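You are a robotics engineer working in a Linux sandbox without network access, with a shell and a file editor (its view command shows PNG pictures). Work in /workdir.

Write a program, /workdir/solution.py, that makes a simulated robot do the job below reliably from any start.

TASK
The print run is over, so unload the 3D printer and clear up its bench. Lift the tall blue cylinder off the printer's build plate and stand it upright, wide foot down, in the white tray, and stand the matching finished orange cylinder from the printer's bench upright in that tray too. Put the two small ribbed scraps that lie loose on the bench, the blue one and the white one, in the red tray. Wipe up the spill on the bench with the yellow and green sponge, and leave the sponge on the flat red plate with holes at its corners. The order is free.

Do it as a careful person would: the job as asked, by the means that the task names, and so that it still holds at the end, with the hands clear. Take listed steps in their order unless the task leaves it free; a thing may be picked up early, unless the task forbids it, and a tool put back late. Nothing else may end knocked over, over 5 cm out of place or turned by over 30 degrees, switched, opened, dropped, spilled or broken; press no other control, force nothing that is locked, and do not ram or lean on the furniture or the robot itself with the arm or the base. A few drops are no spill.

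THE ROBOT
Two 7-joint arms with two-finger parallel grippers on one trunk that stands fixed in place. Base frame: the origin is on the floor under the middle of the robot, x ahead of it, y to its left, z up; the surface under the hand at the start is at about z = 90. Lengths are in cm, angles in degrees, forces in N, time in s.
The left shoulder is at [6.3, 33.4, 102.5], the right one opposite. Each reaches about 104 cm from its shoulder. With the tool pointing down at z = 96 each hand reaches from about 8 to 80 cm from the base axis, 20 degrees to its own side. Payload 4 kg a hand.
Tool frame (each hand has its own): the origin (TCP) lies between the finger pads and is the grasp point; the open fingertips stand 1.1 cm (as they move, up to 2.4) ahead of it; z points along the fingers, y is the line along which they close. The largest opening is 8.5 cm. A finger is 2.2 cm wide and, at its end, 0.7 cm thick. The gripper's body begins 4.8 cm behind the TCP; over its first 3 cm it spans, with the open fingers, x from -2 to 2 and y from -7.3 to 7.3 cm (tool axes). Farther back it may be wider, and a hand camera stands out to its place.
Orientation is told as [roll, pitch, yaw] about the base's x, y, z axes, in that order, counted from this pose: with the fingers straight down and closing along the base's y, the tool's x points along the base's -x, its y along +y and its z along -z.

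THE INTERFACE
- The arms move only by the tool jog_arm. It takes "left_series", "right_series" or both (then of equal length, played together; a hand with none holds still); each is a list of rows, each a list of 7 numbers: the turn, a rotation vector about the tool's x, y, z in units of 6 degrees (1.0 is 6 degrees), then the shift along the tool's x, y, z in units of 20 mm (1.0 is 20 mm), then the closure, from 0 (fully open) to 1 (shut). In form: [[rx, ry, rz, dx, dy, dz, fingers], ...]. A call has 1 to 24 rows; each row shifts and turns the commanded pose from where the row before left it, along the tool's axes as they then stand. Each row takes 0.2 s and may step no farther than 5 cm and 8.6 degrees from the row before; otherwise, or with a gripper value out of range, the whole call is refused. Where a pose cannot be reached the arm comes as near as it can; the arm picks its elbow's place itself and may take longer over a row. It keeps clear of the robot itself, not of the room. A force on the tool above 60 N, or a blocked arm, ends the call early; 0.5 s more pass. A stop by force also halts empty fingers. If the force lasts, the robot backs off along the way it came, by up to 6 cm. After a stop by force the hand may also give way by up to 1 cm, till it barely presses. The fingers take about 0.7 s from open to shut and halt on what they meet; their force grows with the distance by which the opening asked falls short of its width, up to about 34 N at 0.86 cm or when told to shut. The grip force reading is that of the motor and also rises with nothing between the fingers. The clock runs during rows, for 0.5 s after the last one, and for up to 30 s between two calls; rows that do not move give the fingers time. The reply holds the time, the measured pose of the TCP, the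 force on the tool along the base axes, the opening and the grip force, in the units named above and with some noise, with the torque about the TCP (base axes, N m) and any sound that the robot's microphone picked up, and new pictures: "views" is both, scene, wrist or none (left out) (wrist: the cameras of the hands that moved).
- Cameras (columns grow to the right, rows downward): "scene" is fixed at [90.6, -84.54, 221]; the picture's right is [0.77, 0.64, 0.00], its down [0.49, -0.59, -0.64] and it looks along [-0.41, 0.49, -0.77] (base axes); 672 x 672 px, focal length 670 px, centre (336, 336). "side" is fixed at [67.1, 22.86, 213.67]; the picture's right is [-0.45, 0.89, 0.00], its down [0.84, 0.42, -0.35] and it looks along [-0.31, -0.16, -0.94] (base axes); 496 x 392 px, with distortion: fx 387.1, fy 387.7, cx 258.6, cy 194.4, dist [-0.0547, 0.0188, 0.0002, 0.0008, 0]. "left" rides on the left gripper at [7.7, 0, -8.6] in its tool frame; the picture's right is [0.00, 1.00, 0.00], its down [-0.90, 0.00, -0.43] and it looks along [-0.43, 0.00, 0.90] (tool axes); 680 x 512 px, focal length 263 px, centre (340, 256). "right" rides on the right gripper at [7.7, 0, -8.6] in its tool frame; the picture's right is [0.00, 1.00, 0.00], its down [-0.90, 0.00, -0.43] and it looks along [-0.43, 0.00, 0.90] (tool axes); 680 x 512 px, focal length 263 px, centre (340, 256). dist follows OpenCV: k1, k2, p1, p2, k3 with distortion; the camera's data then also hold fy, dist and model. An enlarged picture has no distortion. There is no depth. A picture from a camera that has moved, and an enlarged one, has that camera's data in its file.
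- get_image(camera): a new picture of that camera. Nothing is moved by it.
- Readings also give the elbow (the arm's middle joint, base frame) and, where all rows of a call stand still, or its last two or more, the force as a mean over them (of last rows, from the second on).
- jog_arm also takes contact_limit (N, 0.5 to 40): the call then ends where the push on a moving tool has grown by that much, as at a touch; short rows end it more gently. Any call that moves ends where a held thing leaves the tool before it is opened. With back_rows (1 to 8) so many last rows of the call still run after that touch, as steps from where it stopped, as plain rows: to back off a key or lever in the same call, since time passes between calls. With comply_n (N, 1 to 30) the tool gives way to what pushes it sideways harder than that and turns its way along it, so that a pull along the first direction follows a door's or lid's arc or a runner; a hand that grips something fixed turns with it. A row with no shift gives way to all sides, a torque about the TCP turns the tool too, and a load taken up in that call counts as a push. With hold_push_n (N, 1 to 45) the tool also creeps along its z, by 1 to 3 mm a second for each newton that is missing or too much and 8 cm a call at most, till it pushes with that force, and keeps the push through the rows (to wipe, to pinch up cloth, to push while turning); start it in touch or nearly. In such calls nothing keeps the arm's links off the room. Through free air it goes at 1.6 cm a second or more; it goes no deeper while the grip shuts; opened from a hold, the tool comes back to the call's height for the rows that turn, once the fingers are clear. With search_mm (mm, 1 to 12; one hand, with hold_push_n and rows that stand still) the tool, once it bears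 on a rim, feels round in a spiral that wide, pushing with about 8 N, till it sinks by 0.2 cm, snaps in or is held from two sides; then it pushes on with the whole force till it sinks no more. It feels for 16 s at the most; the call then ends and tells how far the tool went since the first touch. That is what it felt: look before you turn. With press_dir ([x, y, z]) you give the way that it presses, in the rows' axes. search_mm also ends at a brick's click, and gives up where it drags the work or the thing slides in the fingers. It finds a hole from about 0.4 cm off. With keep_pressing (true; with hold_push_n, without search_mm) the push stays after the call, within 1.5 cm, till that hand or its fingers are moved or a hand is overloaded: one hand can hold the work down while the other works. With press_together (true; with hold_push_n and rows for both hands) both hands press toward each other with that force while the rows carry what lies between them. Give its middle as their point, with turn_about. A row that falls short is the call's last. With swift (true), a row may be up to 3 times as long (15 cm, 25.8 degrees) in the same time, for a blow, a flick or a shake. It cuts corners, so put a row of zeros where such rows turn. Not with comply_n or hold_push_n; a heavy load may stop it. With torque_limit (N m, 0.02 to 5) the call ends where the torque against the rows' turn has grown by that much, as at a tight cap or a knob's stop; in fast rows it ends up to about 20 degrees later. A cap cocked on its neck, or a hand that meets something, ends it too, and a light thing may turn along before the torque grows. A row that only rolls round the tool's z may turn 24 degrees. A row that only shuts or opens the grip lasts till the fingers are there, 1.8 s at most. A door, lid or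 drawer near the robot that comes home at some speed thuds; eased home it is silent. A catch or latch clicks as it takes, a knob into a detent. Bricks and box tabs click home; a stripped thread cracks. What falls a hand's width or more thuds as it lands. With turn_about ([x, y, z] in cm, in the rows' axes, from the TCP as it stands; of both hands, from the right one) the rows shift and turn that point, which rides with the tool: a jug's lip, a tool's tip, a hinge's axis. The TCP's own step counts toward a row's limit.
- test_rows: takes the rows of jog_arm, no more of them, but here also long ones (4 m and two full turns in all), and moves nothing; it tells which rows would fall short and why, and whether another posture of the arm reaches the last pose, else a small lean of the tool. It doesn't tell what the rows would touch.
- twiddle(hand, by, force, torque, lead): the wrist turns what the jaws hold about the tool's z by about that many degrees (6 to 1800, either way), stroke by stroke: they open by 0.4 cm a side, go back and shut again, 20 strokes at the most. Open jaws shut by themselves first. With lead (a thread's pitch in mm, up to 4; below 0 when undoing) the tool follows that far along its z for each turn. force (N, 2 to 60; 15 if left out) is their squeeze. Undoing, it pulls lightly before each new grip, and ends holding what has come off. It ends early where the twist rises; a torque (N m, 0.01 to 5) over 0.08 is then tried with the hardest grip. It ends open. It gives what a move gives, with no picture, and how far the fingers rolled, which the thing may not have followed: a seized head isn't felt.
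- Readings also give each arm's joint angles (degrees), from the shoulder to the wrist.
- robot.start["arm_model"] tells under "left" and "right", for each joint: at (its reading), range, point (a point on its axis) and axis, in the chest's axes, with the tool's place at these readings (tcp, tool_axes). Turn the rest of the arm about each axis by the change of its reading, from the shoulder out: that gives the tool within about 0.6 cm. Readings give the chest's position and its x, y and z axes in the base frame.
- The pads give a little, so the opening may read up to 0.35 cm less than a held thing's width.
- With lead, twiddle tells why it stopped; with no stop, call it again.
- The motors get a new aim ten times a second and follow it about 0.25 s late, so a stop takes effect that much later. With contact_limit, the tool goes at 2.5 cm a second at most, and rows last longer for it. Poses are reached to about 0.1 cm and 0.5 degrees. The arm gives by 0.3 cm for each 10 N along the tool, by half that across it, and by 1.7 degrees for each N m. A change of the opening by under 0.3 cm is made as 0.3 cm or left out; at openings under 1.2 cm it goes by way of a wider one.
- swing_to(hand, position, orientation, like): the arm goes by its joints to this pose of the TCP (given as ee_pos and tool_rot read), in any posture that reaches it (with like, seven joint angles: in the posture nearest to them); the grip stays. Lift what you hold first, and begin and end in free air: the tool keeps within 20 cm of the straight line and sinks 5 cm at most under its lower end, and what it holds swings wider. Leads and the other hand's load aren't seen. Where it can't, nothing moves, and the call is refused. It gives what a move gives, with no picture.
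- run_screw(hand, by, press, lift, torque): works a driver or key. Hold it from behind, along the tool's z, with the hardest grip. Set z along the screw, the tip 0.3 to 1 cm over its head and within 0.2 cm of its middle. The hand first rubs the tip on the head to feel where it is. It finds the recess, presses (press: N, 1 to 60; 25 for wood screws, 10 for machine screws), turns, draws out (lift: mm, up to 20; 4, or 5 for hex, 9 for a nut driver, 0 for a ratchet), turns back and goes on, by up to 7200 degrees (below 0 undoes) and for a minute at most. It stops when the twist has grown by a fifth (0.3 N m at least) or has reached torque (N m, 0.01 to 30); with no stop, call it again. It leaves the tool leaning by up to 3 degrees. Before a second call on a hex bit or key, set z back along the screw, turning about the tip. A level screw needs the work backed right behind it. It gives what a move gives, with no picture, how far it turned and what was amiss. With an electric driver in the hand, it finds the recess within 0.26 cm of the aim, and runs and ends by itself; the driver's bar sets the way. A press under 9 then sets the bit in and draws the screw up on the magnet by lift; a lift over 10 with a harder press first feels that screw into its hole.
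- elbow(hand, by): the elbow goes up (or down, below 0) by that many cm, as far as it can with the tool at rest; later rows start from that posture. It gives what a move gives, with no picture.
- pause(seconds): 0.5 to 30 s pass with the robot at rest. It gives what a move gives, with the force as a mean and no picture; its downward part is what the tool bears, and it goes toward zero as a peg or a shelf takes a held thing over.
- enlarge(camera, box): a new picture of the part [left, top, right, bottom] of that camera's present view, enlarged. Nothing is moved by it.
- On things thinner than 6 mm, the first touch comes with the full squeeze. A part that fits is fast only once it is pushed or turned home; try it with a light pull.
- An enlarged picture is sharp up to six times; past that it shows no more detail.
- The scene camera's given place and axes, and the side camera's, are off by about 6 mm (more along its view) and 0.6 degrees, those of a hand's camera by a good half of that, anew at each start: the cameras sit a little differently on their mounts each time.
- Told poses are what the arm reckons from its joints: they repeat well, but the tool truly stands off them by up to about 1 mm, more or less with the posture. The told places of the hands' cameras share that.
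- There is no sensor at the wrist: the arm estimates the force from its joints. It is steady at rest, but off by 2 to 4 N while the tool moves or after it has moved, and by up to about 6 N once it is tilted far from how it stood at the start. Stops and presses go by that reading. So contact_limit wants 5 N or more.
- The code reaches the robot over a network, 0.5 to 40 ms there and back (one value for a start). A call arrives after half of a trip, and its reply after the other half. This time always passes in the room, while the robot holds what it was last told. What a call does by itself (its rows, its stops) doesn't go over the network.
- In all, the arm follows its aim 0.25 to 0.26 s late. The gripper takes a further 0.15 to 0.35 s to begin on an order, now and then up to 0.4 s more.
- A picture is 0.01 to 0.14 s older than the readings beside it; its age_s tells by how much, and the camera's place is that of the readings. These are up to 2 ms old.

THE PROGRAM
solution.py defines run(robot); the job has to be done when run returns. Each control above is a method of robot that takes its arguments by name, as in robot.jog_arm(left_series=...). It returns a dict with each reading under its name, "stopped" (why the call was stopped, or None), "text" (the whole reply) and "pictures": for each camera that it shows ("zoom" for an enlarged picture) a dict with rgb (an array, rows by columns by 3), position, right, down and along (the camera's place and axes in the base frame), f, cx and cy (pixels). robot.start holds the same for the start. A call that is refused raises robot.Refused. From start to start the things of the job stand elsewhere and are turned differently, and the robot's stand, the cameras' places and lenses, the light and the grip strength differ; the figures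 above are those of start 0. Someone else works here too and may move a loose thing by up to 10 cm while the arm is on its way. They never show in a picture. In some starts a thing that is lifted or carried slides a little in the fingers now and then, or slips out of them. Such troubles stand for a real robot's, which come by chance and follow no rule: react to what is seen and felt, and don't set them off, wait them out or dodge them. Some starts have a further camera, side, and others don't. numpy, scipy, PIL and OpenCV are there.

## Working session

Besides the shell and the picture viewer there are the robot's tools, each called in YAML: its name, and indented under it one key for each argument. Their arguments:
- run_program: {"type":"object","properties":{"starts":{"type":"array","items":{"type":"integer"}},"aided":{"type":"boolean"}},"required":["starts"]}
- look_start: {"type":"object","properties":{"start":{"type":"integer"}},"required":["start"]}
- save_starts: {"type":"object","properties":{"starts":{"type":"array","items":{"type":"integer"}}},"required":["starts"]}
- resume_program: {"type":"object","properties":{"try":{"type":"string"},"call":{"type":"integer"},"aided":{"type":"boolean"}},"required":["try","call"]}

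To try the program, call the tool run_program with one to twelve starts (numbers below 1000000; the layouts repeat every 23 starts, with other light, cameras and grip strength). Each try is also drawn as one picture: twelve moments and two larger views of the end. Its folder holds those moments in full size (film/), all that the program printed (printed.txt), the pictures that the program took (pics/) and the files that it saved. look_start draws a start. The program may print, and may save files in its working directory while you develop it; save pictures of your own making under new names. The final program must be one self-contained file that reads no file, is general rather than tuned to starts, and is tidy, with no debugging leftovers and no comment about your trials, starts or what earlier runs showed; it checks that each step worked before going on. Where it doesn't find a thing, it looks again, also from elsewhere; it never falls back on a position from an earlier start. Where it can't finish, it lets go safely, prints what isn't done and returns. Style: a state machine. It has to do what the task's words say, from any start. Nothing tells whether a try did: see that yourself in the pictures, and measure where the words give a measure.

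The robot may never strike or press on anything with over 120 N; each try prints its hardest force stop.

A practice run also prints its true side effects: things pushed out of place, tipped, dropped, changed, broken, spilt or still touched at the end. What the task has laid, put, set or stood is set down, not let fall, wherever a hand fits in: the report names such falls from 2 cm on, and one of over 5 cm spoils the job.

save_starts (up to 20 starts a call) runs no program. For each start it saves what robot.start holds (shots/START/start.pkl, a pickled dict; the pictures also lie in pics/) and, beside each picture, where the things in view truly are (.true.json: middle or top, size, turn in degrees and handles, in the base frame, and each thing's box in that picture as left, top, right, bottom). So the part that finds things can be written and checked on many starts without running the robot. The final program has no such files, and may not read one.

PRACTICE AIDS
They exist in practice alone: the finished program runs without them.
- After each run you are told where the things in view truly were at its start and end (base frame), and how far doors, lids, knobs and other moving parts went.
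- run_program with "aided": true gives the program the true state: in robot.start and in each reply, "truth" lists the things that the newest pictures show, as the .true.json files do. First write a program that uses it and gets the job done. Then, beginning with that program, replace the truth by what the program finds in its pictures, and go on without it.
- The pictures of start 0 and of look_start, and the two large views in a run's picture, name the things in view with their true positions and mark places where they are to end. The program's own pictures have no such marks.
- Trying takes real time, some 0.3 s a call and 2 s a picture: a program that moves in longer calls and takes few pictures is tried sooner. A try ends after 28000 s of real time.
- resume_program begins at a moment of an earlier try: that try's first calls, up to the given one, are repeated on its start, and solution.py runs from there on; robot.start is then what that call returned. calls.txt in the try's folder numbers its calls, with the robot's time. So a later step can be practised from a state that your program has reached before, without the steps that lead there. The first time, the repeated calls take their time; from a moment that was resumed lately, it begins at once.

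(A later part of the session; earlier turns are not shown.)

View /tmp/final_montage_0.png

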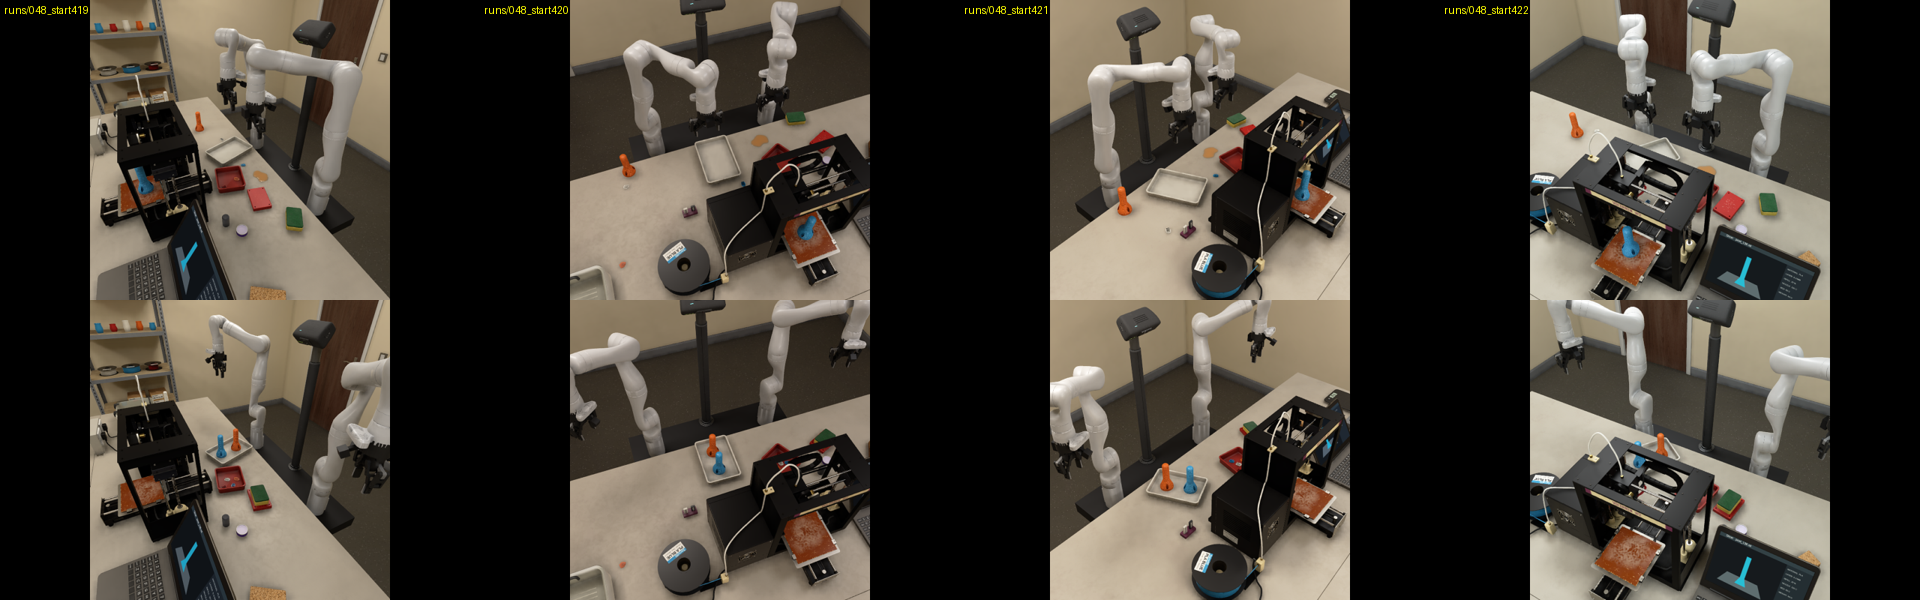

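View /tmp/final_montage_1.png

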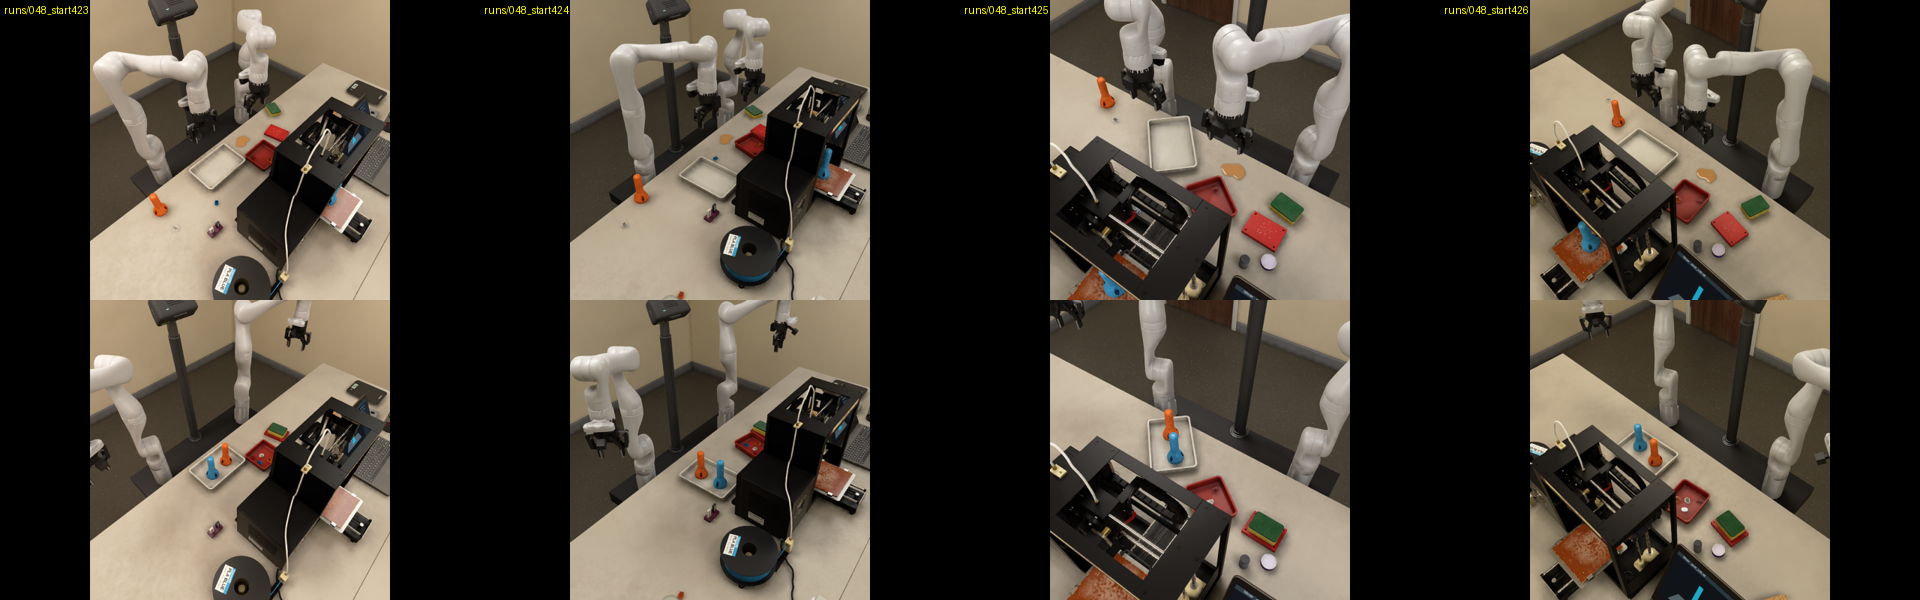

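View /tmp/final_montage_2.png

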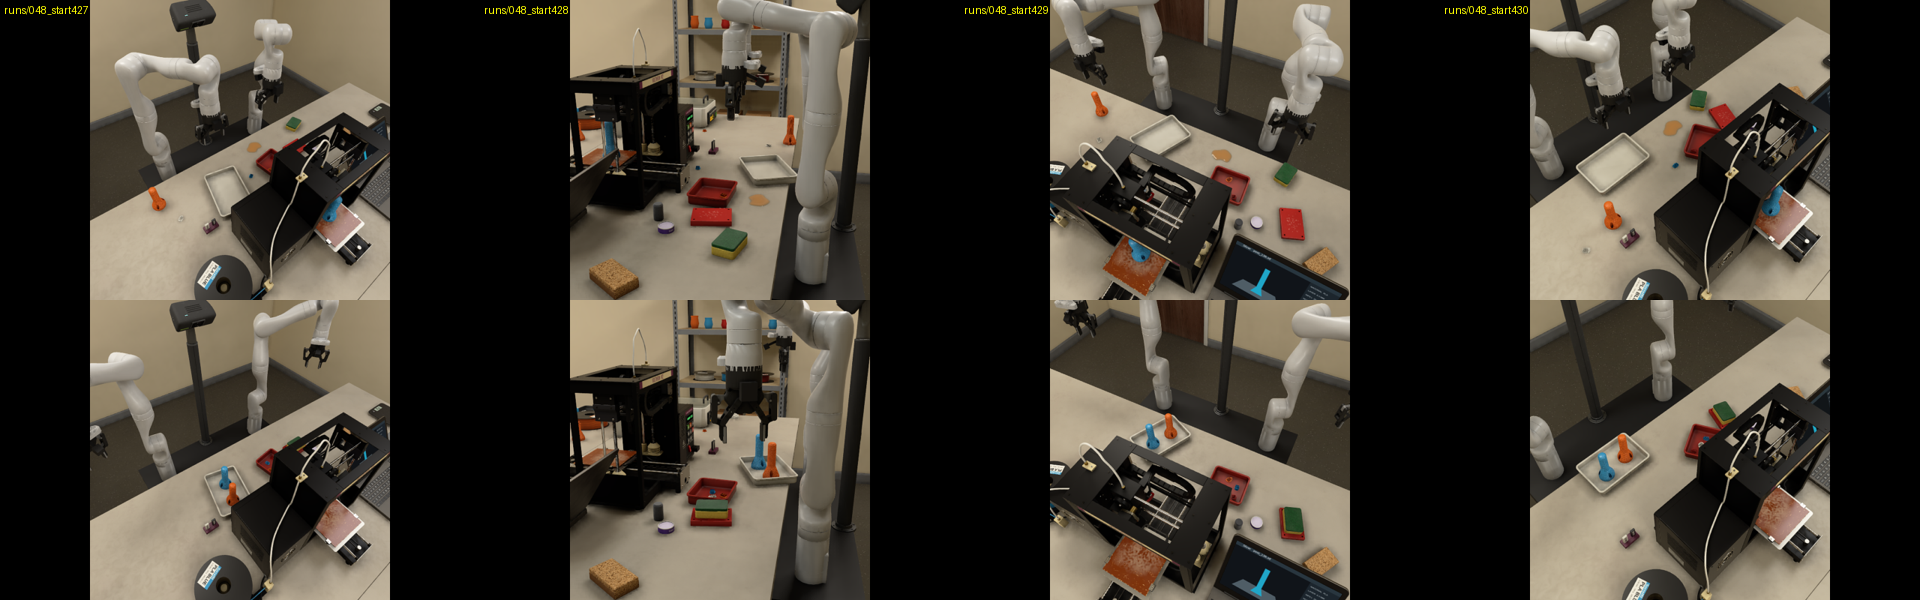

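```bash
cd /workdir && ls runs/048_start422/pics | grep png | tr '\n' ' '; echo; grep -n -i -E "force|stop|blocked" runs/048_start427/calls.txt | cut -c1-260 | head -20; head -5 runs/048_start427/calls.txt | cut -c1-260
```

```text
000_left.png 000_right.png 000_scene.png 000_side.png 003_left.png 006_left.png 010_left.png 013_right.png 016_right.png 020_right.png 023_right.png 030_left.png 036_right.png 041_right.png 052_right.png 065_left.png 068_left.png 071_left.png 080_right.png 091_right.png 103_left.png 107_left.png 110_left.png 113_left.png 117_left.png 124_left.png 144_left.png 147_left.png 155_left.png 161_right.png 165_right.png 173_right.png 176_right.png 187_right.png 197_right.png 200_right.png 203_right.png 208_right.png 210_right.png 219_right.png 222_right.png 229_right.png 233_right.png 239_left.png 242_left.png 246_left.png 
1 0.1 s test_rows
2 1.3 s jog_arm
3 1.3 s get_image
4 1.3 s test_rows
5 3.9 s jog_arm
```

```bash
cd /workdir && python3 - <<'E'
from PIL import Image, ImageDraw
d='runs/048_start422/pics/'
ns=['003_left','006_left','010_left','103_left','144_left','147_left','155_left','242_left','246_left']
M=Image.new('RGB',(680*3,512*3))
for i,n in enumerate(ns):
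    im=Image.open(d+n+'.png').convert('RGB'); M.paste(im,((i%3)*680,(i//3)*512)); ImageDraw.Draw(M).text(((i%3)*680+4,(i//3)*512+4),n,fill=(255,255,0))
M.resize((1530,1152)).save('/tmp/m422.png')
E
cut -c1-80 runs/048_start427/calls.txt | awk '{print $4}' | sort | uniq -c
```

```text
     46 get_image
    135 jog_arm
      8 pause
      3 swing_to
     58 test_rows
```

View /tmp/m422.png

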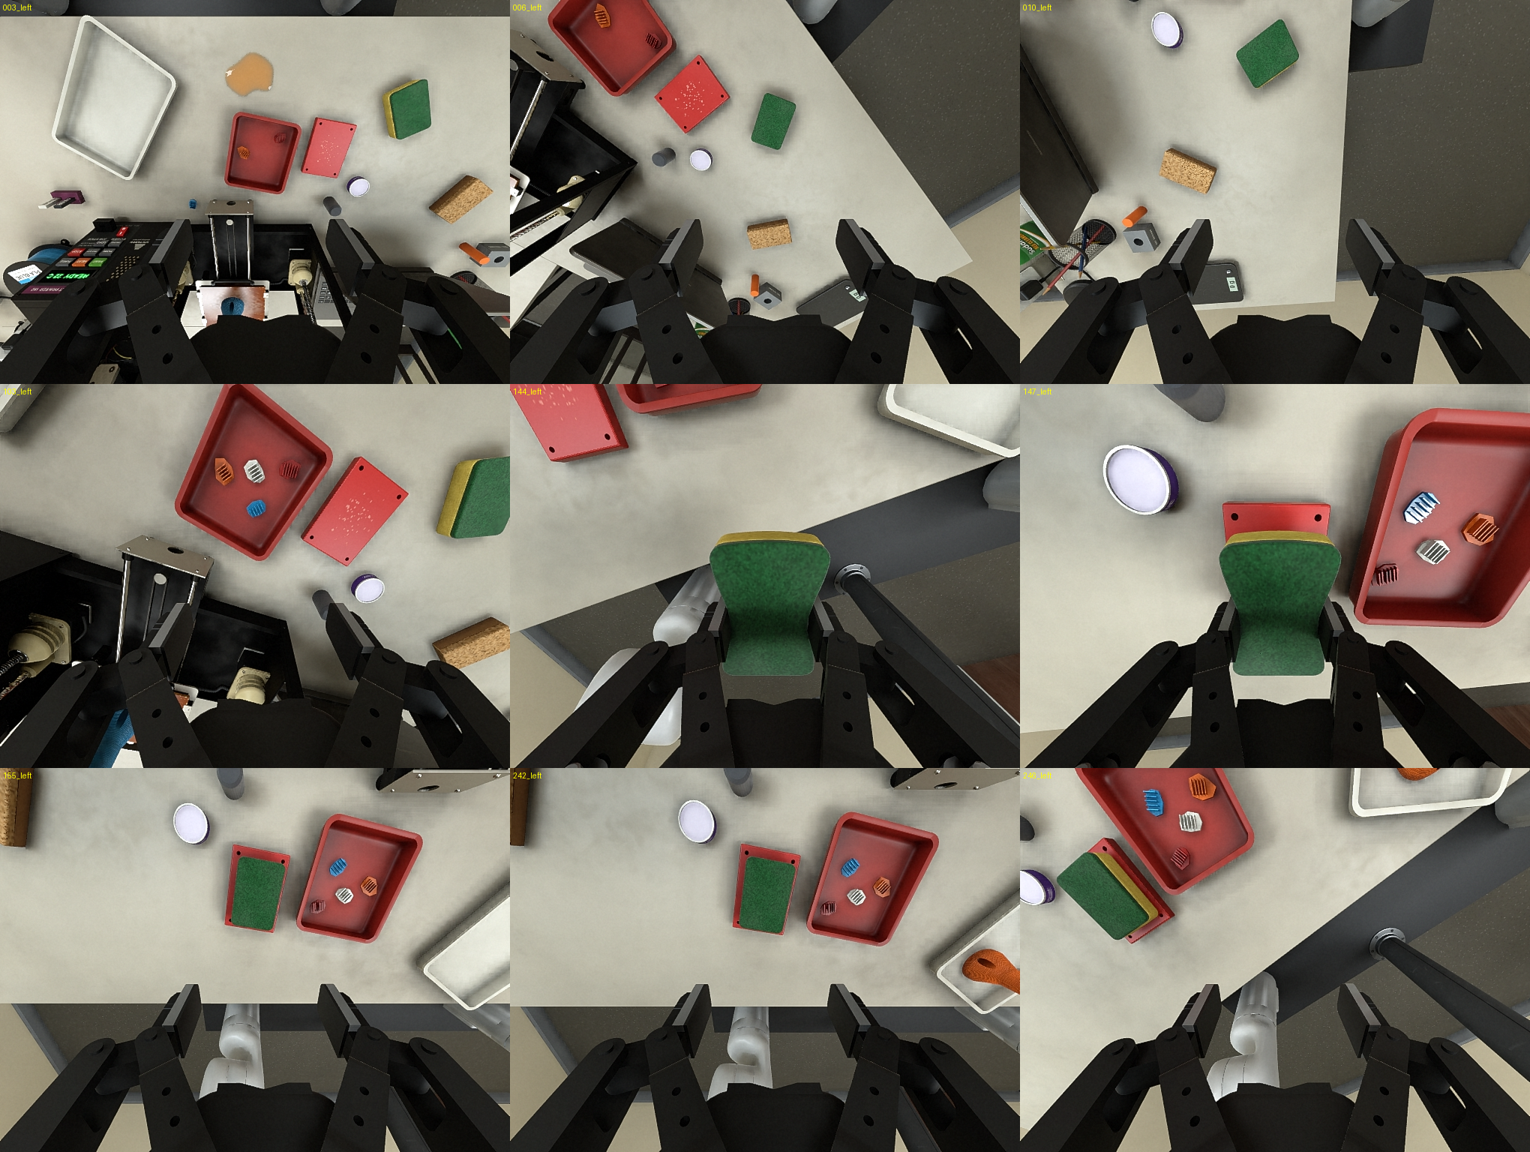

